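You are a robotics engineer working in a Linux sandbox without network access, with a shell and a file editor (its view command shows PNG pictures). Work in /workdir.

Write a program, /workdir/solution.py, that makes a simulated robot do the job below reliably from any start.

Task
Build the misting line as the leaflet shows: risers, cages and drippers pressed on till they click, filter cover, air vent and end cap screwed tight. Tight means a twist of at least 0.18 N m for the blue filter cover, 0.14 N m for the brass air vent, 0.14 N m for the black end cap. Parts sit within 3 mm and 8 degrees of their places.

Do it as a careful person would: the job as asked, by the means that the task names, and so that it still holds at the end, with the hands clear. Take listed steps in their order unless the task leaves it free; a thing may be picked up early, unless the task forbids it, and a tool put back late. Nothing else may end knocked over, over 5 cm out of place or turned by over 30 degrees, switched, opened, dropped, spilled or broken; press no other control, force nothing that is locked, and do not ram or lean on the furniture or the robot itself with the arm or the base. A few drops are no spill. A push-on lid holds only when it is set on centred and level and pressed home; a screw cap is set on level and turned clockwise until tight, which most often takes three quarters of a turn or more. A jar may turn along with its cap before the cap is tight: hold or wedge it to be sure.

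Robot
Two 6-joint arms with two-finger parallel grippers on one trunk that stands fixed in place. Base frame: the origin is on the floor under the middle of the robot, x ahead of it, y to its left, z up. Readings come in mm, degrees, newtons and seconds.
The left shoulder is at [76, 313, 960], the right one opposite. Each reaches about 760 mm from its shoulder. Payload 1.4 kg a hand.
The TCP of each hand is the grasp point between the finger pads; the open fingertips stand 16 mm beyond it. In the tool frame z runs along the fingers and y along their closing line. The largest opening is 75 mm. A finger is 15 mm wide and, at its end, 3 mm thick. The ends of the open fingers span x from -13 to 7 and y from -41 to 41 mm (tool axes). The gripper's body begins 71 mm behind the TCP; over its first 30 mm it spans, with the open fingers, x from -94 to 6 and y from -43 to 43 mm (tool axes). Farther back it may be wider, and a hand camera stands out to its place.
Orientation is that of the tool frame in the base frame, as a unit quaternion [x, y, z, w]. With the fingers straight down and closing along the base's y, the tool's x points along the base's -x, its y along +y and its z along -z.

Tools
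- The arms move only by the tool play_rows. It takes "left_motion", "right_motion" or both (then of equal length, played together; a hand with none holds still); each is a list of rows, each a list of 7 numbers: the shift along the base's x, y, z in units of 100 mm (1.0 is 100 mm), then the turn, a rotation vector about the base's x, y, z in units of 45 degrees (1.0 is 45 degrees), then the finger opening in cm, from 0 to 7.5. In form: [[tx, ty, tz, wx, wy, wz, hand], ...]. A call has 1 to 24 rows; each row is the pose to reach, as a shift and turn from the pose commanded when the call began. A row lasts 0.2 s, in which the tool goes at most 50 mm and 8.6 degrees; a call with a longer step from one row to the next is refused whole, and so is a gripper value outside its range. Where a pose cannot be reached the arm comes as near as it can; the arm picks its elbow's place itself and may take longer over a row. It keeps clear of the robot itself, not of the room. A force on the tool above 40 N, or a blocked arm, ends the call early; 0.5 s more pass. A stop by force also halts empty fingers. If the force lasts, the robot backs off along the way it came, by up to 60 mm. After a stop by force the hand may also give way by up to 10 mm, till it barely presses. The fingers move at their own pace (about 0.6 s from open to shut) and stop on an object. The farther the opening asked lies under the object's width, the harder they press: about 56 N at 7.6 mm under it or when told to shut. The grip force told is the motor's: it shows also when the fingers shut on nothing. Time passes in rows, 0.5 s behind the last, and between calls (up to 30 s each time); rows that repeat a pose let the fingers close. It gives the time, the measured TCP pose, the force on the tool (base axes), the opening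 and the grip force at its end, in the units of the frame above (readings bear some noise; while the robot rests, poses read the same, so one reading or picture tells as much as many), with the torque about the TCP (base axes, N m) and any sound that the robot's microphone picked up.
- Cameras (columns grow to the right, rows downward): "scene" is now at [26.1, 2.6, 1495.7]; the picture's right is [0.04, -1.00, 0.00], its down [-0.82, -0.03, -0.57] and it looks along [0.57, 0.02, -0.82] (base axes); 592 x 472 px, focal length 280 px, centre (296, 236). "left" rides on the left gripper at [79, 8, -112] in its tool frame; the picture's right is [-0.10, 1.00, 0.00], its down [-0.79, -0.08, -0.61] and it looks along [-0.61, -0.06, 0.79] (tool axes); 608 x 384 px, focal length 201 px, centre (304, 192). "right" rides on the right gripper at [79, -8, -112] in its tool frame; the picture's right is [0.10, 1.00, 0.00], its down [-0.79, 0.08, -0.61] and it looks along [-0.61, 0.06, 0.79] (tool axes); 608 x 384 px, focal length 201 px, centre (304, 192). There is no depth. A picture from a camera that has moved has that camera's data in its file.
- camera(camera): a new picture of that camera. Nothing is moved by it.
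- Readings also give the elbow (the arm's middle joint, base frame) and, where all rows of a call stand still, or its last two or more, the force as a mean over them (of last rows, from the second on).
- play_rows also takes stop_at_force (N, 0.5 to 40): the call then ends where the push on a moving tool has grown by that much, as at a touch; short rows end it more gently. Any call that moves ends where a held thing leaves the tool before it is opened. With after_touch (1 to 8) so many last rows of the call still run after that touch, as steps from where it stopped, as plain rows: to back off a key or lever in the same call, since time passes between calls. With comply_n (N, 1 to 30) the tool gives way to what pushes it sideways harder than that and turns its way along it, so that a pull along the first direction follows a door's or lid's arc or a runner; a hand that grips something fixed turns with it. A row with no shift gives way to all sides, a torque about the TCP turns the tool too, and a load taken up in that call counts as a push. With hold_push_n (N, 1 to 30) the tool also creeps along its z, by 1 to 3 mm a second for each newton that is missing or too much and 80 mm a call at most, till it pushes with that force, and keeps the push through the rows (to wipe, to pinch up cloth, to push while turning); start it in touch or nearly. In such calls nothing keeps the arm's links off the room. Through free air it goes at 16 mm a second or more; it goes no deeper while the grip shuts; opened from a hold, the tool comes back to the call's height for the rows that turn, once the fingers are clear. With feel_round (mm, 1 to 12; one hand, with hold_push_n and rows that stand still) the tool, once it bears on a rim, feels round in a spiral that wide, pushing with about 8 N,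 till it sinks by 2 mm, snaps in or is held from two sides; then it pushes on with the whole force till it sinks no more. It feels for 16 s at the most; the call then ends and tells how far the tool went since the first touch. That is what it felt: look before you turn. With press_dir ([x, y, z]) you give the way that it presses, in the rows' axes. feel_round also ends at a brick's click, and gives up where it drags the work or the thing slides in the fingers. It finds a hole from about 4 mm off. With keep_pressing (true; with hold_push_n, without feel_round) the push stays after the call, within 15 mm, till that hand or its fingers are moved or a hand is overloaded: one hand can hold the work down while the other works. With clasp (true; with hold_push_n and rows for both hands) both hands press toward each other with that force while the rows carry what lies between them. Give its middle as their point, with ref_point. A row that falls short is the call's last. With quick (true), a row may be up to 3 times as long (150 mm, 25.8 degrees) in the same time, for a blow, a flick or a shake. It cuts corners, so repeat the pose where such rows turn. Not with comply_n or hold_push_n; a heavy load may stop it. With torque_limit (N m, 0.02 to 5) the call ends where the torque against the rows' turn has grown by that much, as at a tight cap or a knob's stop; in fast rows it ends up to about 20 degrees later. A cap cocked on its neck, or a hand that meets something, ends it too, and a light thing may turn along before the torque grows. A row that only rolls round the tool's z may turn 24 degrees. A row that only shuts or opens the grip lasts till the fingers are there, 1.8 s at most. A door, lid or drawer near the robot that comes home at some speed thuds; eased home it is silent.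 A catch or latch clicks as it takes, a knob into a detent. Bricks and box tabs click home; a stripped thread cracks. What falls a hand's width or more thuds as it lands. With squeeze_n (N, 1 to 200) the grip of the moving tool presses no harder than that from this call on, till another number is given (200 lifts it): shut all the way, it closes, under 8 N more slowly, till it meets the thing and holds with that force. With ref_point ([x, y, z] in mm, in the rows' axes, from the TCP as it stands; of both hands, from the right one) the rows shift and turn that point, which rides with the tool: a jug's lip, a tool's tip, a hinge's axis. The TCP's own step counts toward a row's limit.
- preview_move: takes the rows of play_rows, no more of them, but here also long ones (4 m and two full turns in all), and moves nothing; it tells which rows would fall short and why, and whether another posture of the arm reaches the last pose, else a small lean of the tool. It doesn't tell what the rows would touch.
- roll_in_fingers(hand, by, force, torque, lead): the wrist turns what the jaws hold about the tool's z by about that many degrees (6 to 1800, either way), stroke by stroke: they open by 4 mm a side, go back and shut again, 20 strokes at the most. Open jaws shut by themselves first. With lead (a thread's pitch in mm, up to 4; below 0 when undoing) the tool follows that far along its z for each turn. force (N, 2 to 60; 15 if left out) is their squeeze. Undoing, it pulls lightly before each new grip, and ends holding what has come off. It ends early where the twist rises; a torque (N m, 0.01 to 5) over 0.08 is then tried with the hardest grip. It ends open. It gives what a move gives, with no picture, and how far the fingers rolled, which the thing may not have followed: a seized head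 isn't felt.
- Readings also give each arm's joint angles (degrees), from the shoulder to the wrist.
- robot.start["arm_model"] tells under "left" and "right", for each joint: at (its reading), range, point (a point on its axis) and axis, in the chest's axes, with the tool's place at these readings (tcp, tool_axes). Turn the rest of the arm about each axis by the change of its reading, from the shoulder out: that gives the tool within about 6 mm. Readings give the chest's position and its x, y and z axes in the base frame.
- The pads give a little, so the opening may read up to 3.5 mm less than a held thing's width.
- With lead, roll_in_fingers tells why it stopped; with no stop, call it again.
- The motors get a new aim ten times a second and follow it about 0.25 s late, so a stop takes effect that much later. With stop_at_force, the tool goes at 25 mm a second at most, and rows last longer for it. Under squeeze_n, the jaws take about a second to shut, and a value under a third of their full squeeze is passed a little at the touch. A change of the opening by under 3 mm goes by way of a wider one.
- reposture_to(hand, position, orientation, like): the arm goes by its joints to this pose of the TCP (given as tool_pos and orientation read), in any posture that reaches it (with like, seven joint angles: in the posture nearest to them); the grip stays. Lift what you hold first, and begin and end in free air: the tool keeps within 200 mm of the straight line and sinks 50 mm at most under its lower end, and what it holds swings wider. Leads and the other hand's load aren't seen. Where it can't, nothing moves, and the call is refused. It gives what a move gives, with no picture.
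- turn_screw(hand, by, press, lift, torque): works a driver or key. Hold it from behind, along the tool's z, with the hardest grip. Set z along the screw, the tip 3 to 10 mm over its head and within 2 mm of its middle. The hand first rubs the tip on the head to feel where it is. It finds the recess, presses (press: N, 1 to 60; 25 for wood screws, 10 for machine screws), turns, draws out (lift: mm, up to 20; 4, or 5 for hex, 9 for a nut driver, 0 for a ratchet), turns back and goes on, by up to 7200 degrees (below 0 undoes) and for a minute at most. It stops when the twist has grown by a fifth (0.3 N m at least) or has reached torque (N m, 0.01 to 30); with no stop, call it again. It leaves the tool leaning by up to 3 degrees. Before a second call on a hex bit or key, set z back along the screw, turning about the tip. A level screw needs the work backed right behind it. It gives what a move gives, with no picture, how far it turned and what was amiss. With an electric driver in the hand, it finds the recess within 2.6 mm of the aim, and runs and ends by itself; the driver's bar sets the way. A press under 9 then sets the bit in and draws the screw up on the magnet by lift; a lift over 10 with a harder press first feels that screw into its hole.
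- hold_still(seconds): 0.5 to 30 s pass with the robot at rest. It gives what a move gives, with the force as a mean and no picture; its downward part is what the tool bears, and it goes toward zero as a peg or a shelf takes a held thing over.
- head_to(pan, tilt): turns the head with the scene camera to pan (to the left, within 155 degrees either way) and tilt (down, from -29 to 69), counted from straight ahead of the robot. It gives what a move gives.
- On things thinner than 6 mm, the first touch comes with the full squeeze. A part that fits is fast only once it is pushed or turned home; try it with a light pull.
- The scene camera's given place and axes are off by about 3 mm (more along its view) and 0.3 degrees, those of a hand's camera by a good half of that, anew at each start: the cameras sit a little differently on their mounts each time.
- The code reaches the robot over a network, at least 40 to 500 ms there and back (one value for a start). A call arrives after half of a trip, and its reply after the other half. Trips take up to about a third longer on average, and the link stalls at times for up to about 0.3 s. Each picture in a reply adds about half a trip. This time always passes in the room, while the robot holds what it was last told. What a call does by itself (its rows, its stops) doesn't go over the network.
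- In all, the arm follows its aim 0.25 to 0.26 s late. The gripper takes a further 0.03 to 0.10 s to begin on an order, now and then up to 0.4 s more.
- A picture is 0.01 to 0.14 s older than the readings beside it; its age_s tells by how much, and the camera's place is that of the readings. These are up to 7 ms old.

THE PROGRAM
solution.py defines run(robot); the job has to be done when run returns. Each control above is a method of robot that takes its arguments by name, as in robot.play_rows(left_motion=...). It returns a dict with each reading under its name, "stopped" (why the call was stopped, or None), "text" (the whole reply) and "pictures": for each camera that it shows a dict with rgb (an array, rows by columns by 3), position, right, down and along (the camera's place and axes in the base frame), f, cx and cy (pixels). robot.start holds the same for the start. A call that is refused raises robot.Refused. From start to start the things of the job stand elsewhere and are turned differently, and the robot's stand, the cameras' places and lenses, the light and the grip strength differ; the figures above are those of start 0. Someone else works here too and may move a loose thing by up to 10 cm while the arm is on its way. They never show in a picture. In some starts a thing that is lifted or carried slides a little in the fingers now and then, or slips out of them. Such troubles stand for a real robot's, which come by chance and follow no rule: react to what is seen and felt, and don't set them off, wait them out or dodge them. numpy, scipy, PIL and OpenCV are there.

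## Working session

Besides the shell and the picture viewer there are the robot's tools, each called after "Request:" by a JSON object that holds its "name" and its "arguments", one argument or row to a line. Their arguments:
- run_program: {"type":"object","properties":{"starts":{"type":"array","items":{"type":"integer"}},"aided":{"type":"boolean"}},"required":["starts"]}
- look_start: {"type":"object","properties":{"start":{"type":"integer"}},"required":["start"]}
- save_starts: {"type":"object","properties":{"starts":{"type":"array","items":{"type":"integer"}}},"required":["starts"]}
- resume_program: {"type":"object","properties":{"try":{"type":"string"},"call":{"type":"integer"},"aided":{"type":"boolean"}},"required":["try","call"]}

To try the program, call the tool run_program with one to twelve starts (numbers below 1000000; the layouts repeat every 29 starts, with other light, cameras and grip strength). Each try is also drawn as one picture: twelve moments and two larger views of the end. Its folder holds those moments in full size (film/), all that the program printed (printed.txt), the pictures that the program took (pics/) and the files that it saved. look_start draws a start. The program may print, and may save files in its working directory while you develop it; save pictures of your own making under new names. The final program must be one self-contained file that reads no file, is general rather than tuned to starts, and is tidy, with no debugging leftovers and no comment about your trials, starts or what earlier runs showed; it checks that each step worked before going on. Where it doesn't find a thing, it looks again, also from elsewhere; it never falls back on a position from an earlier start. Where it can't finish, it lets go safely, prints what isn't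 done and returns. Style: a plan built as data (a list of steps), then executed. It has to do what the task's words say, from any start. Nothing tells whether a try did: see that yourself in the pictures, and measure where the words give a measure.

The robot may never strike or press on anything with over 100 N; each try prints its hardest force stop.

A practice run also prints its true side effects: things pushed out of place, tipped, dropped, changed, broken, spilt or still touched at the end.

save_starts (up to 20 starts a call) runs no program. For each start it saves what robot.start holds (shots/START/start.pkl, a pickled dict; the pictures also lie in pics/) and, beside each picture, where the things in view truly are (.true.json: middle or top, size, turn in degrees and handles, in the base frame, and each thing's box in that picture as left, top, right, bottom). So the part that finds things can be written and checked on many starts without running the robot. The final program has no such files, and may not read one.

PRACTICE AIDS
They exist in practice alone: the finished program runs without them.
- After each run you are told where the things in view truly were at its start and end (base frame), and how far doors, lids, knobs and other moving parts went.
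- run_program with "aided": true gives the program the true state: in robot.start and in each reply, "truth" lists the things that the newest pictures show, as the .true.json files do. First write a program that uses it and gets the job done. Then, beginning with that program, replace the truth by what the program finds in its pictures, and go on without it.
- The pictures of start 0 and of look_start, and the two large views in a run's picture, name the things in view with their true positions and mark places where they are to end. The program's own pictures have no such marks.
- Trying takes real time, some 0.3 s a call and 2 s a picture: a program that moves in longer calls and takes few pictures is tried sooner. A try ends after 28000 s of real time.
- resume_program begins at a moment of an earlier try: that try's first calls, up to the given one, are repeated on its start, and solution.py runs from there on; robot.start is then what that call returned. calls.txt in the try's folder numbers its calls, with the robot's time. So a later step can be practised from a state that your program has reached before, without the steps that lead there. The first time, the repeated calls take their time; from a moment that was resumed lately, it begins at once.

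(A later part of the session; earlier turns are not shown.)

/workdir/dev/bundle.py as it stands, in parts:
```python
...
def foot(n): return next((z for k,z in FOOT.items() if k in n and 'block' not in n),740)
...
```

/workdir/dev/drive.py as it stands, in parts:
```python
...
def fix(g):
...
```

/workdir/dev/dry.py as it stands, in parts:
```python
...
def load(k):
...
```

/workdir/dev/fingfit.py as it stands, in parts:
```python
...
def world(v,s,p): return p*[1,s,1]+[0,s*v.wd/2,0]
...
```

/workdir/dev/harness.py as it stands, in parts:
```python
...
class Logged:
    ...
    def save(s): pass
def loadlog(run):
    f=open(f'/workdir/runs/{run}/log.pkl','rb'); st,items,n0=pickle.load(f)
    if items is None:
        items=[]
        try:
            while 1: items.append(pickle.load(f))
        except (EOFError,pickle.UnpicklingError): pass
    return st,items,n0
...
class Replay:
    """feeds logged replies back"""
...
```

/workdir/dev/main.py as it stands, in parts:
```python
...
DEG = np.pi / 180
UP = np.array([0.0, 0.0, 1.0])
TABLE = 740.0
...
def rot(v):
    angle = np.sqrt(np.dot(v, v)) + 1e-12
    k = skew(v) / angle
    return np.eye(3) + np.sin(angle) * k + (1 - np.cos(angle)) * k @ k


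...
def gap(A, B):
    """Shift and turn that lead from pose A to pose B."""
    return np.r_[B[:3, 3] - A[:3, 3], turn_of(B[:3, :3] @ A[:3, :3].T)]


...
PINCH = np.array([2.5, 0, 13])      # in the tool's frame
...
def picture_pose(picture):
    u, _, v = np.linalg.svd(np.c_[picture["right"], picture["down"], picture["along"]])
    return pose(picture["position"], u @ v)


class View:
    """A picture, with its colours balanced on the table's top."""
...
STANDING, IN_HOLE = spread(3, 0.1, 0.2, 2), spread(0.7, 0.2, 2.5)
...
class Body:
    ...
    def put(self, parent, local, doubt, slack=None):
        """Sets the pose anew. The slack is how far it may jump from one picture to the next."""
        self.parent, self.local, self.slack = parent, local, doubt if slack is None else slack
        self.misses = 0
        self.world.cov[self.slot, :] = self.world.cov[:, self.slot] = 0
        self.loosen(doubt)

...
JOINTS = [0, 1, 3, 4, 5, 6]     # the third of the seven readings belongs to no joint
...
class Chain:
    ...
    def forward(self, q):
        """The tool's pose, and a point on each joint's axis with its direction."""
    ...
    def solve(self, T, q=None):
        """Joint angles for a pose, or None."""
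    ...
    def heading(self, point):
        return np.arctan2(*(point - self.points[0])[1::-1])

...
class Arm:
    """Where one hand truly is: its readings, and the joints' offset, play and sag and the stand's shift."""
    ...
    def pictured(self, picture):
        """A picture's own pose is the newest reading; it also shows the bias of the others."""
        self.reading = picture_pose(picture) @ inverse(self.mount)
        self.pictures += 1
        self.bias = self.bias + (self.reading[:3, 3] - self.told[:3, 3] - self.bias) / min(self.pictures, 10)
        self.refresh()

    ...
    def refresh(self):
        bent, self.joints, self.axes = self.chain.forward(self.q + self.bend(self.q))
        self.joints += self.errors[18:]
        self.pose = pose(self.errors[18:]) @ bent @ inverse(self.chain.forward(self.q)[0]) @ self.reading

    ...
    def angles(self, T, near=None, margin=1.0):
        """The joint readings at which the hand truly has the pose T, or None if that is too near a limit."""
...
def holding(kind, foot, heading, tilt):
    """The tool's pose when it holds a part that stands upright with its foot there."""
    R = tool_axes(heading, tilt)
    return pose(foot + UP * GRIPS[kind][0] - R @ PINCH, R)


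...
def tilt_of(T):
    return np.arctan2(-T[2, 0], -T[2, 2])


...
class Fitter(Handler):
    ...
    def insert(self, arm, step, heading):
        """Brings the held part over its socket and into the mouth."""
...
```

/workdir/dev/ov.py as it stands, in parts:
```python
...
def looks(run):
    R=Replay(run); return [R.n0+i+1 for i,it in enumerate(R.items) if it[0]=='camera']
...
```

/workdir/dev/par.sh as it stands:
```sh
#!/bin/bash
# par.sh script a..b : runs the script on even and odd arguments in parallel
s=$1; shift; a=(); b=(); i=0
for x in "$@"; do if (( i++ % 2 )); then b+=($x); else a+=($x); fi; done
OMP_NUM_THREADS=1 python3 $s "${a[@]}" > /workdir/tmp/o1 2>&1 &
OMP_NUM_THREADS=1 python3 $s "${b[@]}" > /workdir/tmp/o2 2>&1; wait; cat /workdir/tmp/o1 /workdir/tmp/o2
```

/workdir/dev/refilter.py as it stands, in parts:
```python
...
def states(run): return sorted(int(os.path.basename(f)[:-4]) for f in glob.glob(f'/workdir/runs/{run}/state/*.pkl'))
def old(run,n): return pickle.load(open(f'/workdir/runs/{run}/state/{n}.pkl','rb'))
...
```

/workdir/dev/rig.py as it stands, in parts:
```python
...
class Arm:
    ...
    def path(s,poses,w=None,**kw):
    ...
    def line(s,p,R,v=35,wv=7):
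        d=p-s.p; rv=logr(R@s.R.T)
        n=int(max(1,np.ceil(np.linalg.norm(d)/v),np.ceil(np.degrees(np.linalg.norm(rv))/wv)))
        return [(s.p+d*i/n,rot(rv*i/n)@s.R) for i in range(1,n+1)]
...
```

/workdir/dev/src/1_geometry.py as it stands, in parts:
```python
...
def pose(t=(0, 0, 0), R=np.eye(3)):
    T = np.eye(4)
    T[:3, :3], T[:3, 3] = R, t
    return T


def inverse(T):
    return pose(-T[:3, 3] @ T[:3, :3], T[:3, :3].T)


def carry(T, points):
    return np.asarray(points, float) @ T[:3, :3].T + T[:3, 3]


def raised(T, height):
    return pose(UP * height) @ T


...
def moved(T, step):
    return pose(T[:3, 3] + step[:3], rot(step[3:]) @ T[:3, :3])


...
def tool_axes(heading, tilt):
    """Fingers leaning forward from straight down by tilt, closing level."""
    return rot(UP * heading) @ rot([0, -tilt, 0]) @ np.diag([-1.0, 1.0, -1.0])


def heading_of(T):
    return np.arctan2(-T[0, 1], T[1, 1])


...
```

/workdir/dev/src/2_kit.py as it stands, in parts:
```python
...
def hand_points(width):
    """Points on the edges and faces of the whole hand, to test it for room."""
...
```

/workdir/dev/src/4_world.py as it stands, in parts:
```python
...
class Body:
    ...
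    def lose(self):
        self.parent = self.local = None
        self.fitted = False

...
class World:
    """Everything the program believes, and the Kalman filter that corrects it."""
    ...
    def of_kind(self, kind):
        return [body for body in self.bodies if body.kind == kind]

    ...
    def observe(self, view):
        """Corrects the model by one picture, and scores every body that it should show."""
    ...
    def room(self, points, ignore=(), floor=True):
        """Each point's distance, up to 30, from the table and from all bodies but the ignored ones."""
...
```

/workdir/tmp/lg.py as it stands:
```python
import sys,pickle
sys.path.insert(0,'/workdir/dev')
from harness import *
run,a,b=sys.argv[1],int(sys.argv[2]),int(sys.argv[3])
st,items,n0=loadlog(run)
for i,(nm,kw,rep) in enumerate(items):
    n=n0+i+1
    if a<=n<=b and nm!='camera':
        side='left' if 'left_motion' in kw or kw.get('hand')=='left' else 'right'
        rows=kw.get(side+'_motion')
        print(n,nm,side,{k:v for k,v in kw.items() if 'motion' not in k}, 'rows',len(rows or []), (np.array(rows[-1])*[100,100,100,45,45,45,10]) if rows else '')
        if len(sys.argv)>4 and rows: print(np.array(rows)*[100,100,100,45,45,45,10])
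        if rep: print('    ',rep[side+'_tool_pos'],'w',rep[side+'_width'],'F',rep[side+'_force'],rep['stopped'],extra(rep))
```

```bash
cd /workdir/dev; cat > ../tmp/sw2.py <<'E'
import sys; sys.path.insert(0,'/workdir/dev')
from ov import *
for run,ns in (('025_start11',(360,370,400,432,465)),('025_start2',(248,259)),('025_start7',(231,))):
  R=Replay(run)
  for n in ns:
    g=fix(pickle.load(open(f'/workdir/runs/{run}/state/{n-1}.pkl','rb'))); nm,kw,rep=R.items[n-1]; side=kw['camera']; arm=g.arms[side=='right']
    p=rep['pictures'][side]; T0=arm.pose.copy(); arm.pictured(p); T1=arm.pose.copy(); w=g.world
    cap=[b for b in w.bodies if b.kind==('vent' if '11' in run else 'end cap')][0]
    want=holding(cap.kind,cap.pose[:3,3],heading_of(T1),tilt_of(T1))
    arm.reading=arm.reading@inverse(T1)@want; arm.refresh()
    play=arm.slot.start+np.arange(6,12); w.cov[play,play]+=(1*DEG)**2
    for _ in range(2): v=View(p,arm.camera); w.observe(v)
    s=[1,1,1,57,57,57]
    print(run,n,'t',R.items[n-2][2]['t'],rep['taken'],p['age_s'],R.items[n][2]['t'],'score',round(w.line.score,2),'reply',(gap(want,T0)*s).round(1),'cam',(gap(want,T1)*s).round(1),'true',(gap(want,arm.pose)*s).round(1))
print(rep['text'])
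E
python3 ../tmp/sw2.py; python3 ../tmp/lg.py 025_start11 369 369 x
```

```text
025_start11 360 t 652.6  0.093 654.3 score 0.67 reply [12.7 -4.4 16.2 -2.6 -2.8  0. ] cam [11.8 -3.8 14.3 -2.5 -2.5  0. ] true [-2.8  2.6 -4.7 -1.2  0.7  0.2]
025_start11 370 t 667.7  0.1 669.4 score 0.67 reply [17.2 -6.6 24.8 -3.4 -3.7  0. ] cam [16.4 -6.6 23.2 -3.4 -3.4  0. ] true [-4.4  1.7 -5.3 -1.5  1.4  0.1]
025_start11 400 t 717.4  0.115 719.0 score 0.67 reply [18.1 -5.7 21.9 -3.3 -3.5  0.1] cam [17.3 -5.6 20.1 -3.1 -3.2  0. ] true [-3.5  2.5 -5.4 -1.5  1.   0. ]
025_start11 432 t 773.4  0.094 775.0 score 0.68 reply [16.2 -6.3 21.7 -3.3 -3.4  0. ] cam [16.9 -6.3 23.4 -3.5 -3.5  0. ] true [-3.4  2.8 -5.3 -1.6  1.3  0.1]
025_start11 465 t 831.8  0.116 833.7 score 0.67 reply [14.  -5.3 18.9 -3.  -3.1  0.1] cam [14.9 -5.6 20.3 -3.2 -3.2  0. ] true [-3.6  2.  -5.3 -1.5  1.1  0.1]
025_start2 248 t 436.4  0.041 438.4 score 0.61 reply [ 5.8 -3.6  0.1 -0.2 -1.4  0. ] cam [ 3.5 -3.6 -1.8 -0.3 -0.9  0. ] true [-5.  -3.6 -8.6 -0.1  0.6  0.1]
025_start2 259 t 456.4  0.043 458.7 score 0.63 reply [17.4  0.1 18.5 -1.2 -3.3  0.2] cam [19.8  0.4 21.9 -1.2 -3.8  0. ] true [-4.9 -2.3 -8.5 -1.7  1.7  0.1]
025_start7 231 t 444.2  0.016 446.8 score 0.65 reply [10.7 -1.9  6.2 -0.3 -2.6 -0.1] cam [ 6.7 -1.5  0.3 -0.5 -1.6  0. ] true [ -4.6  -2.8 -12.   -0.6   1.    0.1]
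taken
369 play_rows left {} rows 10 [ 2.05 -5.92 -1.57 -2.09  2.41 51.26 32.8 ]
[[ 1.82 -1.33  1.67 -0.11  0.85  3.15 32.8 ]
 [ 1.8  -2.07  1.42 -0.38  1.03  9.25 32.8 ]
 [ 1.81 -2.79  1.13 -0.64  1.22 15.36 32.8 ]
 [ 1.87 -3.47  0.78 -0.9   1.42 21.47 32.8 ]
 [ 1.95 -4.11  0.38 -1.16  1.62 27.59 32.8 ]
 [ 2.04 -4.71 -0.06 -1.42  1.83 33.73 32.8 ]
 [ 2.12 -5.23 -0.54 -1.66  2.03 39.87 32.8 ]
 [ 2.18 -5.67 -1.07 -1.9   2.24 46.03 32.8 ]
 [ 2.13 -5.87 -1.41 -2.04  2.36 49.72 32.8 ]
 [ 2.05 -5.92 -1.57 -2.09  2.41 51.26 32.8 ]]
     [637.9, 144.7, 863.1] w 32.8 F [-1.5, 0.2, 3.3] None 
```

```bash
cd /workdir; cat > solution.py <<'E'
import sys; sys.path.insert(0,'/workdir/dev')
from drive import *
def run(robot):
    st,items,n0=loadlog('025_start11'); r=Logged(robot,368)
    mount=Arm(World(),st,'left').mount
    def show(tag,rep): print(tag,rep['t'],rep['left_tool_pos'],rep['left_joint angles'],rep['left_force'])
    def cam():
        p=r.camera(camera='left')['pictures']['left']; print('   cam',r.n,(picture_pose(p)@inverse(mount))[:3,3].round(1),p['age_s'])
    kw=items[368][1]; show('swing',r.play_rows(**kw))
    for i in range(4): cam()
    for i in range(3): show('still',r.hold_still(seconds=0.5)); cam()
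E
```

```text
(no output)
```

Request:
{"name": "resume_program", "arguments": {
  "try": "025_start11",
  "call": 368
}}

```text
start 11: the program ran to its end; ended at 671 s after 11 calls; force stops 0; side effects: mist vent is still touched; picture: runs/026_start11/film.png
truly, at the start (base frame, mm): orange nozzle middle [488.0, -83.0, 768.0], turned -77.0 degrees; white spinner middle [393.0, 13.0, 745.0], turned -80.0 degrees; orange nozzle middle [498.0, -125.0, 768.0], turned -77.0 degrees; white spinner middle [436.0, 88.0, 745.0], turned -58.0 degrees; orange nozzle middle [508.0, -166.0, 768.0], turned -77.0 degrees; white spinner middle [428.0, -29.0, 745.0], turned -65.0 degrees; filter screen middle [533.0, 218.0, 775.0], turned -128.0 degrees; rubber seal middle [414.0, 201.0, 758.0], turned -102.0 degrees; green riser middle [522.0, 70.0, 790.0], turned -70.0 degrees; grey cage middle [497.0, -290.0, 761.0], turned -126.0 degrees; yellow riser middle [491.0, 154.0, 790.0], turned -70.0 degrees; grey cage middle [581.0, -264.0, 761.0], turned -63.0 degrees; blue riser middle [507.0, 112.0, 790.0], turned -70.0 degrees; grey cage middle [766.0, -244.0, 761.0], turned -126.0 degrees; red dripper middle [538.0, 28.0, 764.0], turned -70.0 degrees; red dripper middle [554.0, -14.0, 764.0], turned -70.0 degrees
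truly, at the end (base frame, mm): orange nozzle middle [488.0, -83.0, 768.0], turned -77.0 degrees; white spinner middle [393.0, 13.0, 745.0], turned -80.0 degrees; orange nozzle middle [498.0, -125.0, 768.0], turned -77.0 degrees; white spinner middle [436.0, 88.0, 745.0], turned -58.0 degrees; orange nozzle middle [508.0, -166.0, 768.0], turned -77.0 degrees; white spinner middle [428.0, -29.0, 745.0], turned -65.0 degrees; rubber seal middle [625.0, 230.0, 797.0], turned -93.0 degrees; green riser middle [522.0, 70.0, 790.0], turned -70.0 degrees; grey cage middle [497.0, -290.0, 761.0], turned -126.0 degrees; yellow riser middle [491.0, 154.0, 790.0], turned -70.0 degrees; grey cage middle [581.0, -264.0, 761.0], turned -63.0 degrees; blue riser middle [507.0, 112.0, 790.0], turned -70.0 degrees; grey cage middle [766.0, -244.0, 761.0], turned -126.0 degrees; red dripper middle [538.0, 28.0, 764.0], turned -70.0 degrees; red dripper middle [554.0, -14.0, 764.0], turned -70.0 degrees; blue filter cover middle [625.0, 230.0, 839.0], turned -79.0 degrees
swing 667.5 [634.0, 145.1, 856.3] [19.9, 72.4, 0.0, 21.6, 63.3, 120.2, 61.6] [-1.1, 1.1, 1.2]
   cam 370 [634.5 145.1 858.3] 0.119
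   cam 371 [636.  144.3 861.9] 0.12
   cam 372 [637.1 144.  864.3] 0.11
   cam 373 [636.  144.3 861.6] 0.124
still 668.9 [623.6, 148.6, 834.7] [19.9, 74.5, 0.0, 21.3, 65.2, 120.2, 61.6] [-2.1, -0.1, 0.3]
   cam 375 [623.8 148.7 835.6] 0.125
still 670.1 [624.1, 148.7, 835.4] [19.9, 74.5, 0.0, 21.1, 65.4, 120.2, 61.6] [-1.0, 0.5, 0.3]
   cam 377 [623.8 148.7 836. ] 0.093
still 671.2 [624.1, 148.6, 835.5] [19.9, 74.5, 0.0, 21.1, 65.4, 120.2, 61.6] [-2.0, 0.1, -0.9]
   cam 379 [623.8 148.6 836.1] 0.115
```

```bash
cd /workdir/dev; cat ../runs/026_start11/calls.txt | tail -12 | cut -c1-100; python3 - <<'E'
from harness import *
from PIL import Image
st,items,n0=loadlog('026_start11'); ims=[]
for nm,kw,rep in items:
    if nm=='camera': ims.append(np.asarray(rep['pictures']['left']['rgb'])[::-1,::-1][110:290,210:400])
im=Image.fromarray(np.hstack(ims)); im.resize((im.width*6//5,im.height*6//5)).save('/workdir/tmp/a.png')
E
```

```text
368 664.9 s play_rows
369 667.5 s play_rows
370 667.6 s camera
371 667.7 s camera
372 667.8 s camera
373 667.9 s camera
374 668.9 s hold_still
375 669.0 s camera
376 670.1 s hold_still
377 670.1 s camera
378 671.2 s hold_still
379 671.3 s camera
```

View /workdir/tmp/a.png

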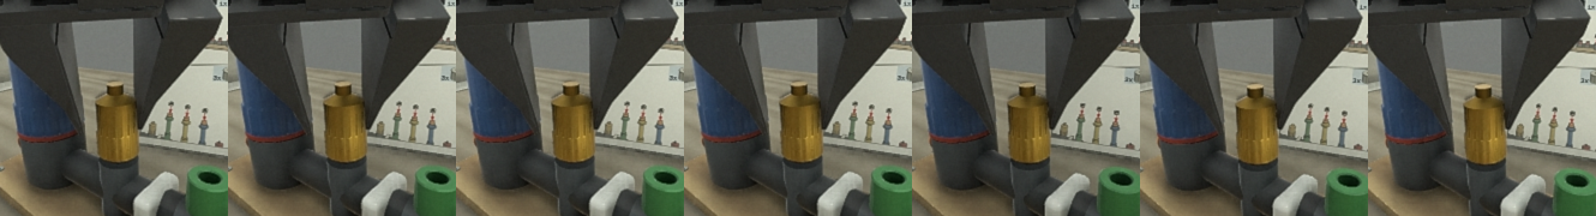

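```bash
cd /workdir/dev; cat > ../tmp/tr.py <<'E'
import sys; sys.path.insert(0,'/workdir/dev')
from ov import *
from refilter import states,old
rows=[]
for run in sys.argv[1:]:
    R=Replay(run); S=states(run); prev={}
    for n in looks(run):
        if n<18 or n-1 not in S: continue
        nm,kw,rep=R.items[n-1]; side=kw['camera']; pm,pk,pr=R.items[n-2]
        if side=='scene' or pm!='play_rows' or side+'_motion' not in pk: continue
        g=fix(old(run,n-1)); arm=g.arms[side=='right']; g.robot=R; R.n=n-1
        # joint path of the last call
        before=next(it[2] for it in R.items[n-3::-1] if it[0]!='camera'); q=np.radians(before[side+'_joint angles'])[JOINTS]; T0=arm.chain.forward(q)[0]; Q=[q]
        for r in pk[side+'_motion']:
            q=arm.chain.solve(moved(T0,np.r_[np.array(r[:3])*100,np.array(r[3:6])*45*DEG]),q)
            if q is None: break
            Q.append(q)
        if q is None: continue
        v=np.abs(np.diff(np.degrees(Q),axis=0))[:,1:3].max(1)
        p=rep['pictures'][side]; A=arm.pose; arm.pictured(p); B=arm.pose; L=g.world.line.pose; g.world.observe(View(p,arm.camera))
        d=carry(inverse(g.world.line.pose)@arm.pose,PINCH)-carry(inverse(L)@B,PINCH)
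        rows.append((v[-5:].sum(),np.degrees(arm.q[2]),np.linalg.norm(gap(A,B)[:3]),np.linalg.norm(d),g.world.line.score or 0,d[2]))
pickle.dump(rows,open(f'/workdir/tmp/tr_{sys.argv[1]}.pkl','wb'))
E
OMP_NUM_THREADS=1 python3 ../tmp/tr.py 025_start3 025_start11 025_start7 & OMP_NUM_THREADS=1 python3 ../tmp/tr.py 025_start5 025_start2 025_start8; wait; python3 - <<'E'
import pickle,numpy as np
r=np.array(pickle.load(open('/workdir/tmp/tr_025_start3.pkl','rb'))+pickle.load(open('/workdir/tmp/tr_025_start5.pkl','rb')))
for lo,hi in((0,2),(2,5),(5,8),(8,12),(12,16),(16,22),(22,99)):
  for el,eh in((0,45),(45,65),(65,180)):
    k=(r[:,0]>=lo)&(r[:,0]<hi)&(r[:,1]>=el)&(r[:,1]<eh)
    if k.sum(): print(f'last1s {lo}-{hi} elbow {el}-{eh} n={k.sum():3d} drift',np.percentile(r[k,2],[50,90]).round(1),'corr',np.percentile(r[k,3],[50,90,100]).round(1),'dz',np.mean(r[k,5]).round(1),'score',np.percentile(r[k,4],[10,50]).round(2))
E
```

```text
last1s 0-2 elbow 45-65 n= 45 drift [0.3 0.9] corr [ 1.3  3.  21.1] dz 0.4 score [0.58 0.66]
last1s 0-2 elbow 65-180 n=256 drift [0.3 0.6] corr [1.  1.8 9.5] dz 0.2 score [0.62 0.67]
last1s 2-5 elbow 0-45 n=  3 drift [0.6 0.7] corr [ 1.7  8.4 10.1] dz 1.7 score [0.61 0.64]
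last1s 2-5 elbow 45-65 n= 52 drift [0.4 0.7] corr [1.8 2.9 3.9] dz -0.6 score [0.59 0.66]
last1s 2-5 elbow 65-180 n=154 drift [0.3 0.9] corr [1.  2.7 8.5] dz -0.3 score [0.6  0.67]
last1s 5-8 elbow 0-45 n=  4 drift [0.9 3. ] corr [ 4.4 14.9 19.3] dz 6.6 score [0.61 0.64]
last1s 5-8 elbow 45-65 n= 42 drift [0.4 0.9] corr [1.4 2.8 5.2] dz -0.4 score [0.6  0.67]
last1s 5-8 elbow 65-180 n= 58 drift [0.4 0.7] corr [1.  2.7 4.3] dz -0.1 score [0.66 0.74]
last1s 8-12 elbow 0-45 n=  3 drift [0.3 0.3] corr [4.  4.4 4.5] dz 0.3 score [0.57 0.6 ]
last1s 8-12 elbow 45-65 n=  2 drift [0.4 0.4] corr [2.3 2.9 3. ] dz 0.6 score [0.54 0.61]
last1s 8-12 elbow 65-180 n= 43 drift [0.4 0.9] corr [1.4 3.3 4.2] dz 0.5 score [0.68 0.75]
last1s 12-16 elbow 65-180 n= 16 drift [0.4 0.7] corr [1.6 4.1 5.7] dz 0.9 score [0.69 0.76]
last1s 16-22 elbow 0-45 n=  4 drift [0.4 0.7] corr [1.7 2.9 3.4] dz 0.1 score [0.63 0.66]
last1s 16-22 elbow 45-65 n=  9 drift [0.5 1.3] corr [2.6 3.1 3.2] dz -0.2 score [0.41 0.69]
last1s 16-22 elbow 65-180 n=  3 drift [0.2 0.4] corr [3.  3.4 3.5] dz -1.2 score [0.64 0.66]
last1s 22-99 elbow 0-45 n= 69 drift [0.5 1.8] corr [ 0.8  2.5 33.2] dz -0.9 score [0.52 0.62]
last1s 22-99 elbow 45-65 n= 14 drift [0.3 0.4] corr [2.1 2.7 3.4] dz -0.6 score [0.6  0.64]
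last1s 22-99 elbow 65-180 n=  7 drift [0.3 0.7] corr [1.4 2.1 2.8] dz 0.3 score [0.71 0.75]
```

```bash
cd /workdir/dev; sed -i 's/g.world.line.score or 0,d\[2\]))/g.world.line.score or 0,d[2])); (np.linalg.norm(d)>4.4 or (g.world.line.score or 1)<.3) and print(run[9:],n,side,"v",v[-5:].sum().round(),"q",np.degrees(arm.q).round(),"drift",gap(A,B)[:3].round(1),"corr",d.round(1),"F",arm.force,"sc",round(g.world.line.score or 0,2),"load",arm.load and arm.load.kind,"z",carry(arm.pose,PINCH)[2].round(),"w",arm.width)/' ../tmp/tr.py; OMP_NUM_THREADS=1 python3 ../tmp/tr.py 025_start3 025_start11 025_start7 >../tmp/o1 & OMP_NUM_THREADS=1 python3 ../tmp/tr.py 025_start5 025_start2 025_start8 > ../tmp/o2; wait; cat ../tmp/o1 ../tmp/o2
```

```text
11 231 right v 13.0 q [ 33.  22. 137. -22.  88.  -2.] drift [-0.2  0.4  0.2] corr [ 0.2 -1.5  5.5] F [0.2 0.6 0.2] sc 0.76 load None z 788.0 w 46.1
11 360 left v 32.0 q [ 20.  71.  25.  61. 121.  62.] drift [-0.9  0.6 -1.9] corr [-0.  0.  0.] F [-1.9  1.1  1.4] sc 0.05 load None z 835.0 w 32.5
11 370 left v 34.0 q [ 20.  72.  21.  63. 121.  62.] drift [-0.8 -0.  -1.7] corr [0. 0. 0.] F [-1.5  0.2  3.3] sc 0.04 load None z 845.0 w 32.8
11 400 left v 35.0 q [ 20.  74.  17.  65. 121.  62.] drift [-0.8  0.2 -1.9] corr [0. 0. 0.] F [-0.5  0.3  3.4] sc 0.05 load None z 841.0 w 32.8
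11 432 left v 34.0 q [ 20.  72.  22.  62. 120.  61.] drift [0.7 0.  1.7] corr [0. 0. 0.] F [2.9 0.  1.5] sc 0.04 load None z 843.0 w 32.8
11 465 left v 33.0 q [ 20.  71.  24.  61. 120.  61.] drift [ 0.9 -0.3  1.5] corr [ -7.9 -19.3 -25.8] F [-2.5  1.8  0.9] sc 0.66 load None z 813.0 w 32.5
11 469 left v 6.0 q [ 21.  70.  21.  67. 125.  62.] drift [-0.2 -0.5 -0. ] corr [ 3.2  8.2 17.1] F [-2.9  0.7  0.1] sc 0.64 load None z 860.0 w 32.2
11 471 left v 19.0 q [ 18.  48.  63.  28. 107.  23.] drift [ 1.5 -0.7  2. ] corr [-0. -0.  0.] F [ 1.4 -0.5 -0.4] sc 0.06 load None z 866.0 w 38.3
11 473 left v 1.0 q [ 18.  48.  64.  28. 107.  23.] drift [ 0.   0.1 -0. ] corr [ 7.1 13.4 14.6] F [ 1.  -0.4  0.2] sc 0.66 load None z 875.0 w 38.3
11 481 left v 0.0 q [ 18.  49.  73.  18. 107.  23.] drift [-0.1 -0.2  0. ] corr [0.  5.5 7.7] F [-1.4  1.1 -0.1] sc 0.58 load None z 825.0 w 38.3
11 494 left v 6.0 q [ 17.  53.  63.  30. 104.  24.] drift [ 0.2  0.3 -0.3] corr [1.1 4.  2. ] F [  6.7  -0.4 -16.7] sc 0.6 load vent z 821.0 w 23.5
11 499 left v 7.0 q [ 17.  58.  51.  40. 104.  26.] drift [-0.1  0.4 -0. ] corr [1.1 4.4 2.5] F [  0.3   1.  -14.4] sc 0.62 load vent z 822.0 w 23.5
11 504 left v 8.0 q [ 17.  58.  52.  41. 103.  25.] drift [ 0.2 -0.  -0.2] corr [0.5 4.2 2.6] F [  4.1   0.6 -12.8] sc 0.61 load vent z 822.0 w 23.5
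7 231 right v 31.0 q [  8.  72.  27.  60.  61. -64.] drift [-4.   0.4 -5.9] corr [  1.4 -11.8 -12.3] F [-4.9 -0.9  2. ] sc 0.65 load None z 793.0 w 41.4
7 235 right v 7.0 q [  7.  70.  26.  65.  56. -64.] drift [2.6 0.8 2.7] corr [-2.1  0.7  4.3] F [4.9 0.6 0.2] sc 0.64 load None z 838.0 w 41.4
7 492 right v 2.0 q [34. 47. 83.  8. 92. -2.] drift [ 0.5 -1.3  0. ] corr [ 2.5 -2.6 -3.3] F [2.4 0.8 0.8] sc 0.69 load None z 801.0 w 36.4
7 1003 right v 12.0 q [28. 44. 68. 14. 93. -2.] drift [ 0.1 -0.1 -0.4] corr [-3.9 -2.6  0.4] F [ 2.   1.  -0.3] sc 0.63 load spinner z 916.0 w 13.9
5 1055 left v 6.0 q [56. 66. 56. -2. 89.  1.] drift [-0.1 -0.   0.5] corr [-1.6  2.1 -4.1] F [ 1.5 -0.9 -0.4] sc 0.58 load None z 808.0 w 42.2
2 248 right v 23.0 q [  8.  66.  41.  51.  60. -63.] drift [-2.3 -0.  -1.9] corr [ 0.1 -8.7 -6.8] F [-4.   0.2 -0.4] sc 0.61 load None z 796.0 w 41.5
2 259 right v 26.0 q [  8.  68.  33.  54.  60. -63.] drift [2.5 0.3 3.4] corr [-4.8 -2.9  1.4] F [-3.1 -0.6 -0.3] sc 0.03 load None z 829.0 w 41.8
2 268 right v 5.0 q [  5.  64.  35.  59.  56. -63.] drift [-0.2  0.2 -0.6] corr [7.7 1.7 6.3] F [3.8 0.4 0.3] sc 0.64 load None z 856.0 w 41.0
2 270 right v 2.0 q [14. 47. 71. 22. 91. -1.] drift [-0.1  0.1 -0.2] corr [5.1 4.5 5.2] F [-0.3  0.4  0.5] sc 0.61 load None z 847.0 w 46.1
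2 297 right v 9.0 q [16. 62. 45. 45. 96. -1.] drift [ 0.1  0.1 -0.2] corr [3.  2.8 1.9] F [ -2.2  -1.7 -12.8] sc 0.61 load end cap z 810.0 w 31.9
```

```bash
cd /workdir/runs; grep -B4 -A5 "grip on the blue" 025_start3/log.txt 025_start9/log.txt | cut -c15-170; for s in 9 10; do sed -n '/## green cage/,$p' 025_start$s/log.txt | grep -v -E "hover|around|grip" | cut -c1-130 | head -42; done
```

```text
.txt-  [669] way arm=right cost=0.15 angles=[45.0 41.0 22.9]
.txt-  [672] hover part=blue riser:0.87 moved=[-0.14 0.2 0.01]
.txt-  [678] around part=blue riser:0.84 off=[0.87 -0.45 0.07]
.txt-  [684] grip width=27.80
.txt:  [685] trouble step=blue riser what=the grip on the blue riser is wrong heard=snap
.txt-  [688] way arm=right cost=0.15 angles=[45.0 41.0 22.9]
.txt-  [690] hover part=blue riser:0.89 moved=[-0.04 0.05 -0]
.txt-  [696] around part=blue riser:0.83 off=[0.12 -0.17 -2.1]
.txt-  [698] grip width=20.50
.txt-  [700] held part=blue riser:0.82 width=20.50 shift=[0.6 -0.25 -0.27 0.16 0.27 -0.16]

.txt-  [689] way arm=right cost=0.19 angles=[50.0 45.4 26.6]
.txt-  [693] hover part=blue riser:0.88 moved=[-0.2 0.15 0]
.txt-  [701] around part=blue riser:0.80 off=[0.53 -0.49 1.2]
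.txt-  [707] grip width=27.90
.txt:  [708] trouble step=blue riser what=the grip on the blue riser is wrong heard=snap
.txt-  [711] way arm=right cost=0.19 angles=[50.0 45.4 26.6]
.txt-  [713] hover part=blue riser:0.91 moved=[-0.05 -0 0.06]
.txt-  [719] around part=blue riser:0.84 off=[0.03 0.37 -1.5]
.txt-  [721] grip width=20.70
.txt-  [723] held part=blue riser:0.82 width=20.70 shift=[1.5 -0.46 -0.59 0.21 0.89 -0.24]
## green cage state 1581 t=2377.9 real=2513 cpu=105
  [1581] way arm=right cost=0.98 angles=[61.0 8.0 35.5]
  [1597] held part=cage:0.78 width=27.90 shift=[-0.42 0.5 -0.18 -0.27 -0.54 0.5]
  [1600] held part=cage:0.52 width=27.90 shift=[0.08 -0.03 -0.03 0.04 0.1 -0.07]
  [1610] held part=cage:0.52 width=27.90 shift=[-0.08 -0.03 0.17 0 0.16 -0]
  [1615] in aim=[-0.59 -0.19 -0.75] nod=[-1.2 -0.42 -5.1] at=[-1.2 -0.42 -5.1] force=[1.9 0.3 0.2] elbow=49.80
  [1617] push n=2 at=[-0.17 -0.88 -0.71] force=[0.8 1.1 3.7] heard=snap part=cage:0.52
  [1621] left part=cage:0.60 at=[0.06 -0.03 0.22] lean=[0.57 -0.82] heard=snap
## yellow cage state 1621 t=2434.1 real=2562 cpu=108
  [1621] way arm=right cost=0.42 angles=[58.0 -1.5 31.2]
  [1634] held part=cage:0.69 width=27.90 shift=[0.44 0.04 -0.98 -0.08 0.79 0.12]
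  [1637] held part=cage:0.58 width=27.90 shift=[0.05 -0.14 -0.04 0.08 0.06 -0.14]
  [1643] held part=cage:0.50 width=27.90 shift=[-0.02 -0.05 -0.02 0.06 -0.09 -0.1]
  [1646] rim aim=[0.51 -0.23 3.5] nod=[1.3 0.58 0.46] at=[1.6 1.4 -0.02] force=[-0.1 -0.8 2.3] elbow=61.90
  [1653] rim aim=[0.28 -0.16 5.8] nod=[0.49 -0.01 0.62] at=[0.51 1.3 0.55] force=[-1.5 -0.6 2.0] elbow=62.20
  [1656] held part=cage:0.62 width=27.90 shift=[-0.02 -0.02 0.02 0.02 -0.06 -0.03]
  [1662] rim aim=[0.34 1.3 6.2] nod=[0.63 0.91 0.2] at=[1.1 0.94 -0.15] force=[0.8 0.7 3.7] elbow=61.70
  [1670] rim aim=[-0.18 -0.56 3.9] nod=[-0.54 -0.3 0.59] at=[0.27 -0.86 -0.36] force=[-2.7 -1.4 2.1] elbow=62.70
  [1673] held part=cage:0.68 width=27.90 shift=[-0.04 0.01 0.08 -0.01 0.04 0.01]
  [1677] rim aim=[0.1 0.62 3.9] nod=[1.3 0.48 0.05] at=[1.4 1.6 -0.06] force=[1.0 1.6 2.0] elbow=62.00
  [1683] rim aim=[1.0 0.54 4.9] nod=[2.8 -0.99 0.14] at=[2.7 -0.1 -0.01] force=[-1.2 0.8 2.1] elbow=61.90
  [1686] held part=cage:0.55 width=27.90 shift=[-0.03 -0.01 0.02 0.02 -0.02 -0.03]
  [1690] rim aim=[0.12 0.23 1.5] nod=[1.0 0.32 0] at=[2.2 0.77 -0.61] force=[0.1 -0.2 3.1] elbow=62.90
  [1698] rim aim=[-0.16 -0.22 3.2] nod=[0.92 0.26 0.28] at=[1.2 0.98 -0.45] force=[-2.5 -1.4 2.6] elbow=62.70
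  [1701] held part=cage:0.63 width=27.90 shift=[-0.02 -0 0.03 0.01 -0 -0.01]
  [1707] rim aim=[2.4 0.91 10.3] nod=[1.8 0.19 0.04] at=[1.4 0.86 -0.33] force=[0.3 -1.1 1.3] elbow=62.20
  [1715] rim aim=[-0.02 -0.71 5.6] nod=[-0.88 0.31 1.7] at=[-1.0 0.25 -0.05] force=[-0.1 -1.2 2.6] elbow=62.50
  [1718] held part=cage:0.65 width=27.90 shift=[-0.02 0.01 0.03 -0.01 0.02 0.02]
  [1724] rim aim=[-0.54 -0.48 3.3] nod=[-0.2 1.0 -0.08] at=[1.2 1.6 -0.58] force=[-0.7 0 2.2] elbow=62.80
  [1731] rim aim=[0.42 0.17 5.4] nod=[0.43 -0.05 0.33] at=[1.1 2.0 -0.22] force=[0.1 0 1.6] elbow=62.30
  [1734] put back part=cage:0.65
  [1736] held part=cage:0.62 width=27.90 shift=[0.02 0.01 -0.06 -0.01 -0.04 0.01]
  [1742] trouble step=yellow cage what=the cage doesn't go in
  [1742] way arm=left cost=0.21 angles=[55.0 -41.4 -24.8]
  [1761] held part=cage:0.70 width=27.90 shift=[-1.5 -0.11 -0.28 -0.05 -0.25 0.07]
  [1764] held part=cage:0.78 width=27.90 shift=[-0.04 0.02 0.11 0.02 0.11 -0.03]
  [1769] held part=cage:0.52 width=27.90 shift=[-0.09 -0.02 0.1 0.02 -0.16 -0.02]
  [1775] rim aim=[-0.3 0.33 2.0] nod=[0.7 -0.35 0.51] at=[0.67 -0.4 -0.07] force=[-0.2 0.1 0.6] elbow=73.80
  [1783] in aim=[-0.04 -1.6 6.5] nod=[-0.11 0.09 -1.6] at=[-0.42 0.81 -9.1] force=[3.0 -1.8 1.2] elbow=74.20
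  [1785] push n=2 at=[-1.4 -0.05 -1.0] force=[1.3 -0.4 4.7] heard=snap part=cage:0.52
  [1789] left part=cage:0.73 at=[-0.13 -0.16 0.06] lean=[0.13 0.04] heard=snap
## blue cage state 1789 t=2673.6 real=2809 cpu=116
## green cage state 777 t=1453.2 real=1484 cpu=134
  [777] way arm=left cost=0.10 angles=[45.0 -53.8 -19.6]
  [790] held part=cage:0.67 width=28.00 shift=[-1.1 -0.13 0.25 0.1 0.56 -0.1]
  [793] held part=cage:0.74 width=28.00 shift=[-0.11 0.02 -0.45 -0.02 -0.53 0.02]
  [797] held part=cage:0.68 width=28.00 shift=[-0.09 -0.01 0.05 0.03 0.01 -0.03]
  [800] rim aim=[0.45 0.07 3.9] nod=[2.0 0.9 -0.32] at=[2.2 0.62 -0.88] force=[0.4 0.1 5.1] elbow=67.30
  [808] rim aim=[-0.69 0.34 3.0] nod=[-0.2 0.23 -0.26] at=[-0.29 0.79 -1.2] force=[-0.9 0.3 2.7] elbow=68.80
  [811] held part=cage:0.71 width=27.80 shift=[-0.02 0.02 -0.02 -0.04 0 0.04]
  [817] rim aim=[0.34 0.16 4.6] nod=[1.6 0.63 0.99] at=[0.53 0.41 -1.0] force=[0.1 0.5 2.0] elbow=67.90
  [823] rim aim=[0.16 0.11 2.7] nod=[-0.06 0.29 -0.46] at=[0.87 2.0 -1.6] force=[0.4 -0.4 4.4] elbow=67.70
  [826] held part=cage:0.73 width=27.80 shift=[-0 0.01 -0.04 -0.02 0 0.02]
  [829] rim aim=[0.5 0.32 3.4] nod=[1.2 1.8 0.1] at=[1.2 1.2 -0.87] force=[1.6 -1.0 4.9] elbow=68.30
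  [835] rim aim=[0.6 -0.12 2.5] nod=[0.43 0.55 -0.6] at=[0.66 1.5 -1.1] force=[1.2 -0.3 2.1] elbow=68.60
  [838] held part=cage:0.75 width=27.80 shift=[-0.01 0.01 0 -0.02 0.04 0.02]
  [842] rim aim=[0.27 0.26 2.6] nod=[0.83 0.47 0.06] at=[0.83 0.76 -1.0] force=[-0.6 0.2 0.9] elbow=68.20
  [846] rim aim=[0.28 0.24 1.7] nod=[1.4 0.88 -0.77] at=[0.26 0.99 -2.7] force=[1.4 -0.5 0.9] elbow=68.70
  [849] held part=cage:0.65 width=27.80 shift=[0 0 0 -0.02 0.03 0.02]
  [855] rim aim=[0.25 -0.15 7.3] nod=[0.72 0.33 -0.48] at=[0.76 0.95 -1.3] force=[0.3 -0.3 3.0] elbow=67.80
  [863] in aim=[-0.66 0.16 3.9] nod=[0.13 -0.08 -0.08] at=[-0.14 0.18 -6.8] force=[1.1 -0.4 1.0] elbow=69.00
  [865] push n=2 at=[-0.21 -0.12 -1.9] force=[0 -0.3 3.5] heard=snap part=cage:0.65
  [869] left part=cage:0.63 at=[-0.21 -0.52 0.53] lean=[-0.19 -0.43] heard=snap
## yellow cage state 869 t=1591.2 real=1613 cpu=138
  [869] way arm=right cost=0.24 angles=[58.0 -1.1 31.0]
  [883] held part=cage:0.74 width=27.80 shift=[0.5 0.41 -0.86 -0.27 1.1 0.44]
  [886] held part=cage:0.76 width=27.80 shift=[-0.11 -0.03 -0 -0.03 -0.47 0.05]
  [889] held part=cage:0.68 width=27.80 shift=[-0.07 0.04 0.12 0.02 -0.03 -0.04]
  [895] rim aim=[0.16 0.76 1.3] nod=[0.91 1.2 0.28] at=[1.5 2.9 -0.24] force=[0.2 -0.4 4.0] elbow=65.60
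  [903] rim aim=[0.47 -0.25 3.1] nod=[1.5 0.7 1.1] at=[1.6 1.1 0.49] force=[0.2 -0.9 2.5] elbow=65.60
  [906] held part=cage:0.71 width=27.80 shift=[-0.02 0.02 0.02 0.01 -0.07 -0.01]
  [910] rim aim=[0.28 0.38 1.7] nod=[-0.85 0.63 0.16] at=[-0.46 0.18 -0.12] force=[2.1 2.1 2.4] elbow=65.30
  [918] rim aim=[0.34 0.63 3.4] nod=[-0.21 0.18 0.52] at=[-0.79 0.99 0.04] force=[0.5 0.8 3.1] elbow=65.50
  [921] held part=cage:0.72 width=27.80 shift=[-0.01 0.02 0.02 -0 -0 0.01]
  [927] rim aim=[0.14 0.56 2.2] nod=[-0.49 0.46 -0.17] at=[-0.84 1.5 -0.92] force=[-0.8 -0.1 3.1] elbow=65.00
  [932] in aim=[0.29 -0.2 2.6] nod=[-0.01 -0.38 -0.46] at=[-1.2 -0.45 -6.7] force=[1.4 0.1 0.7] elbow=66.00
  [934] push n=2 at=[-0.59 -1.1 -1.1] force=[-1.1 -1.1 1.9] heard=snap part=cage:0.72
  [938] left part=cage:0.68 at=[0.12 -0.25 0.01] lean=[-0.25 0.39] heard=snap
## blue cage state 938 t=1693.2 real=1704 cpu=142
  [938] way arm=right cost=0.24 angles=[58.0 2.7 26.3]
  [956] held part=cage:0.75 width=27.80 shift=[0.82 0.03 -0.45 0.02 1.2 -0.04]
  [959] held part=cage:0.79 width=27.80 shift=[-0.16 -0.08 0.03 0.08 -0.49 -0.13]
  [964] held part=cage:0.64 width=27.80 shift=[-0.1 0.02 0.12 -0.03 -0.01 0.05]
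  [969] in aim=[0.55 0.82 1.8] nod=[-1.3 0.31 -6.2] at=[-1.3 0.31 -6.2] force=[-0.4 0.1 0.4] elbow=78.50
```

```bash
cd /workdir/dev; cat > ../tmp/far.py <<'E'
import sys; sys.path.insert(0,'/workdir/dev')
from dry import *
for k in map(int,sys.argv[1:]):
    g=load(k); c=max(g.world.of_kind('cage'),key=lambda b:b.pose[0,3]); foot=c.pose[:3,3]; arm=g.arms[1]
    print(k,foot.round(),'end',carry(g.world.line.pose,[400,0,0]).round(),'limits',np.degrees(arm.chain.limits).round().tolist(),'stand',arm.errors[18:].round())
    for tilt in (50,55,58,61,63,65,67,70):
        out=[]
        for sw in (-12,0,12):
            T=holding('cage',foot,arm.chain.heading(foot)+sw*DEG,tilt*DEG); q=arm.angles(T,margin=0); q2=arm.angles(raised(T,30),margin=0)
            P=carry(T,hand_points(42)); r=g.world.room(P,[c]); 
            out.append(f"elb {'--' if q is None else round(q[2]/DEG)}/{'--' if q2 is None else round(q2[2]/DEG)} room {r.min():.0f} tab {P[:,2].min()-TABLE:.0f} obj {g.world.room(P,[c],floor=False).min():.0f}")
        print('  ',tilt,' | '.join(out))
E
python3 ../tmp/far.py 4 15 11 2; for s in 4 15; do python3 -c "
import json
t=json.load(open('/workdir/shots/$s/pics/000_scene.true.json'))['things']; print([(x['centre']) for x in t if 'cage' in x['name']])"; done
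```

```text
4 [ 784. -182.  740.] end [ 627. -171.  742.] limits [[-148.0, 173.0], [-88.0, 118.0], [2.0, 175.0], [-88.0, 88.0], [2.0, 178.0], [-118.0, 118.0]] stand [0. 0. 0.]
   50 elb --/-- room -4 tab 33 obj -4 | elb --/-- room -7 tab 33 obj -7 | elb --/-- room 22 tab 33 obj 22
   55 elb --/-- room -11 tab 32 obj -11 | elb --/-- room -8 tab 32 obj -8 | elb --/-- room 18 tab 32 obj 18
   58 elb --/-- room -9 tab 23 obj -9 | elb --/-- room -8 tab 23 obj -8 | elb --/-- room 10 tab 23 obj 10
   61 elb --/-- room -11 tab 14 obj -11 | elb 22/23 room -9 tab 14 obj -9 | elb --/-- room 3 tab 14 obj 3
   63 elb 25/26 room -14 tab 8 obj -14 | elb 32/33 room -9 tab 8 obj -9 | elb 25/26 room -0 tab 8 obj -0
   65 elb 33/34 room -14 tab 2 obj -14 | elb 38/39 room -9 tab 2 obj -9 | elb 33/34 room -3 tab 2 obj -3
   67 elb 38/40 room -13 tab -3 obj -13 | elb 42/44 room -9 tab -3 obj -9 | elb 38/40 room -4 tab -3 obj -4
   70 elb 44/46 room -12 tab -12 obj -8 | elb 47/49 room -12 tab -12 obj -6 | elb 44/46 room -12 tab -12 obj -3
15 [ 787. -171.  740.] end [ 628. -171.  742.] limits [[-148.0, 173.0], [-88.0, 118.0], [2.0, 175.0], [-88.0, 88.0], [2.0, 178.0], [-118.0, 118.0]] stand [0. 0. 0.]
   50 elb --/-- room -6 tab 33 obj -6 | elb --/-- room -8 tab 33 obj -8 | elb --/-- room 16 tab 33 obj 16
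   55 elb --/-- room -9 tab 32 obj -9 | elb --/-- room -16 tab 32 obj -16 | elb --/-- room 15 tab 32 obj 15
   58 elb --/-- room -7 tab 23 obj -7 | elb --/-- room -11 tab 23 obj -11 | elb --/-- room 9 tab 23 obj 9
   61 elb --/-- room -12 tab 14 obj -12 | elb --/-- room -14 tab 14 obj -14 | elb --/-- room 0 tab 14 obj 0
   63 elb --/-- room -16 tab 8 obj -16 | elb 23/25 room -14 tab 8 obj -14 | elb --/-- room -4 tab 8 obj -4
   65 elb 25/27 room -16 tab 2 obj -16 | elb 32/34 room -14 tab 2 obj -14 | elb 25/27 room -6 tab 2 obj -6
   67 elb 32/34 room -12 tab -3 obj -12 | elb 38/39 room -11 tab -3 obj -11 | elb 32/34 room -6 tab -3 obj -6
   70 elb 39/41 room -12 tab -12 obj -6 | elb 43/45 room -12 tab -12 obj -7 | elb 39/41 room -12 tab -12 obj -5
11 [ 766. -244.  740.] end [ 628. -173.  741.] limits [[-148.0, 173.0], [-88.0, 118.0], [2.0, 175.0], [-88.0, 88.0], [2.0, 178.0], [-118.0, 118.0]] stand [0. 0. 0.]
   50 elb --/-- room 6 tab 33 obj 6 | elb --/-- room 4 tab 33 obj 4 | elb --/-- room 4 tab 33 obj 4
   55 elb 30/28 room 5 tab 32 obj 5 | elb 35/34 room 2 tab 32 obj 2 | elb 30/28 room -0 tab 32 obj -0
   58 elb 41/40 room 4 tab 23 obj 4 | elb 44/44 room 4 tab 23 obj 4 | elb 41/40 room -1 tab 23 obj -1
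   61 elb 48/48 room 1 tab 14 obj 1 | elb 51/51 room -1 tab 14 obj -1 | elb 48/48 room -2 tab 14 obj -2
   63 elb 51/52 room -5 tab 8 obj -5 | elb 54/55 room 1 tab 8 obj 1 | elb 51/52 room 1 tab 8 obj 1
   65 elb 55/55 room -5 tab 2 obj -5 | elb 57/58 room 2 tab 2 obj 5 | elb 55/55 room 2 tab 2 obj 2
   67 elb 57/58 room -5 tab -3 obj -5 | elb 60/61 room -3 tab -3 obj 7 | elb 57/58 room -3 tab -3 obj 1
   70 elb 61/62 room -12 tab -12 obj -6 | elb 63/64 room -12 tab -12 obj 3 | elb 61/62 room -12 tab -12 obj 1
2 [ 780. -279.  740.] end [ 633. -170.  744.] limits [[-148.0, 173.0], [-88.0, 118.0], [2.0, 175.0], [-88.0, 88.0], [2.0, 178.0], [-118.0, 118.0]] stand [0. 0. 0.]
   50 elb --/-- room 17 tab 33 obj 17 | elb --/-- room 20 tab 33 obj 20 | elb --/-- room 22 tab 33 obj 22
   55 elb --/-- room 16 tab 32 obj 16 | elb --/-- room 22 tab 32 obj 22 | elb --/-- room 21 tab 32 obj 21
   58 elb 24/23 room 12 tab 23 obj 12 | elb 31/31 room 22 tab 23 obj 22 | elb 24/23 room 20 tab 23 obj 20
   61 elb 37/37 room 11 tab 14 obj 11 | elb 41/41 room 14 tab 14 obj 21 | elb 37/37 room 14 tab 14 obj 19
   63 elb 42/43 room 8 tab 8 obj 11 | elb 46/46 room 8 tab 8 obj 21 | elb 42/42 room 8 tab 8 obj 19
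   65 elb 46/47 room 2 tab 2 obj 11 | elb 49/50 room 2 tab 2 obj 22 | elb 46/47 room 2 tab 2 obj 20
   67 elb 49/51 room -3 tab -3 obj 11 | elb 52/53 room -3 tab -3 obj 25 | elb 49/50 room -3 tab -3 obj 22
   70 elb 53/55 room -12 tab -12 obj 11 | elb 56/58 room -12 tab -12 obj 23 | elb 53/55 room -12 tab -12 obj 21
[[403.0, -243.0, 761.0], [455.0, -270.0, 761.0], [784.0, -182.0, 761.0]]
[[444.0, -187.0, 761.0], [519.0, -289.0, 761.0], [787.0, -171.0, 761.0]]
```

```bash
cd /workdir/dev; cat > ../tmp/far2.py <<'E'
import sys; sys.path.insert(0,'/workdir/dev')
from dry import *
for k in map(int,sys.argv[1:]):
    g=load(k); c=max(g.world.of_kind('cage'),key=lambda b:b.pose[0,3]); foot=c.pose[:3,3]; arm=g.arms[1]
    cap=g.world.of_kind('end cap')[0]; cap.put(g.world.line,pose((400,0,52)),STANDING)
    for b in g.world.of_kind('cage'):
        if b is not c: b.lose()
    for roll in (0,10,20,30,45,60,-10,-20,-30):
      res=[]
      for tilt in range(56,80,2):
        for sw in range(-20,31,4):
            R=tool_axes(arm.chain.heading(foot)+sw*DEG,tilt*DEG)@rot([0,0,roll*DEG]); T=pose(foot+UP*40-R@PINCH,R)
            q=arm.angles(T,margin=0)
            if q is None: continue
            P=carry(T,hand_points(42)); r=g.world.room(P,[c]).min(); res.append((r,q[2]/DEG,tilt,sw))
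      print(k,'roll',roll,*[('elb>%d:'%e,'room %.0f elb %.0f tilt %d sw %d |'%max(x for x in res if x[1]>e))[1] for e in (20,30,38) if any(x[1]>e for x in res)])
E
./par.sh ../tmp/far2.py 4 15
```

```text
4 roll 0 room 7 elb 23 tilt 64 sw 16 | room 3 elb 32 tilt 66 sw 16 | room -4 elb 41 tilt 68 sw 12 |
4 roll 10 room 0 elb 27 tilt 64 sw 12 | room -3 elb 32 tilt 64 sw 8 | room -6 elb 42 tilt 68 sw 8 |
4 roll 20 room -1 elb 23 tilt 66 sw 16 | room -6 elb 37 tilt 68 sw 12 | room -10 elb 41 tilt 68 sw 8 |
4 roll 30 room -5 elb 21 tilt 60 sw 0 | room -7 elb 33 tilt 62 sw -16 | room -9 elb 40 tilt 64 sw -12 |
4 roll 45 room -5 elb 52 tilt 72 sw -20 | room -5 elb 52 tilt 72 sw -20 | room -5 elb 52 tilt 72 sw -20 |
4 roll 60 room 8 elb 27 tilt 56 sw -20 | room 7 elb 35 tilt 58 sw -20 | room 6 elb 40 tilt 60 sw -20 |
4 roll -10 room 11 elb 25 tilt 62 sw 12 | room 5 elb 33 tilt 64 sw 12 | room -0 elb 40 tilt 66 sw 8 |
4 roll -20 room 11 elb 31 tilt 62 sw 8 | room 11 elb 31 tilt 62 sw 8 | room -1 elb 42 tilt 66 sw 4 |
4 roll -30 room 20 elb 27 tilt 60 sw 8 | room 14 elb 35 tilt 62 sw 8 | room 8 elb 40 tilt 64 sw 8 |
15 roll 0 room -2 elb 23 tilt 66 sw 16 | room -3 elb 31 tilt 68 sw 16 | room -5 elb 39 tilt 68 sw 4 |
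15 roll 10 room -5 elb 26 tilt 66 sw 12 | room -6 elb 31 tilt 66 sw 8 | room -12 elb 44 tilt 70 sw -4 |
15 roll 20 room -6 elb 31 tilt 68 sw 12 | room -6 elb 31 tilt 68 sw 12 | room -9 elb 40 tilt 68 sw -12 |
15 roll 30 room -7 elb 24 tilt 62 sw -16 | room -9 elb 39 tilt 68 sw -20 | room -9 elb 39 tilt 68 sw -20 |
15 roll 45 room -5 elb 49 tilt 72 sw -20 | room -5 elb 49 tilt 72 sw -20 | room -5 elb 49 tilt 72 sw -20 |
15 roll 60 room 4 elb 29 tilt 58 sw -16 | room 4 elb 34 tilt 60 sw -20 | room 3 elb 39 tilt 62 sw -20 |
15 roll -10 room 3 elb 25 tilt 64 sw 12 | room -0 elb 33 tilt 66 sw 12 | room -6 elb 40 tilt 68 sw 4 |
15 roll -20 room 8 elb 21 tilt 62 sw 8 | room 5 elb 31 tilt 64 sw 8 | room -6 elb 41 tilt 68 sw 4 |
15 roll -30 room 14 elb 27 tilt 62 sw 8 | room 8 elb 35 tilt 64 sw 8 | room 2 elb 39 tilt 66 sw 8 |
```

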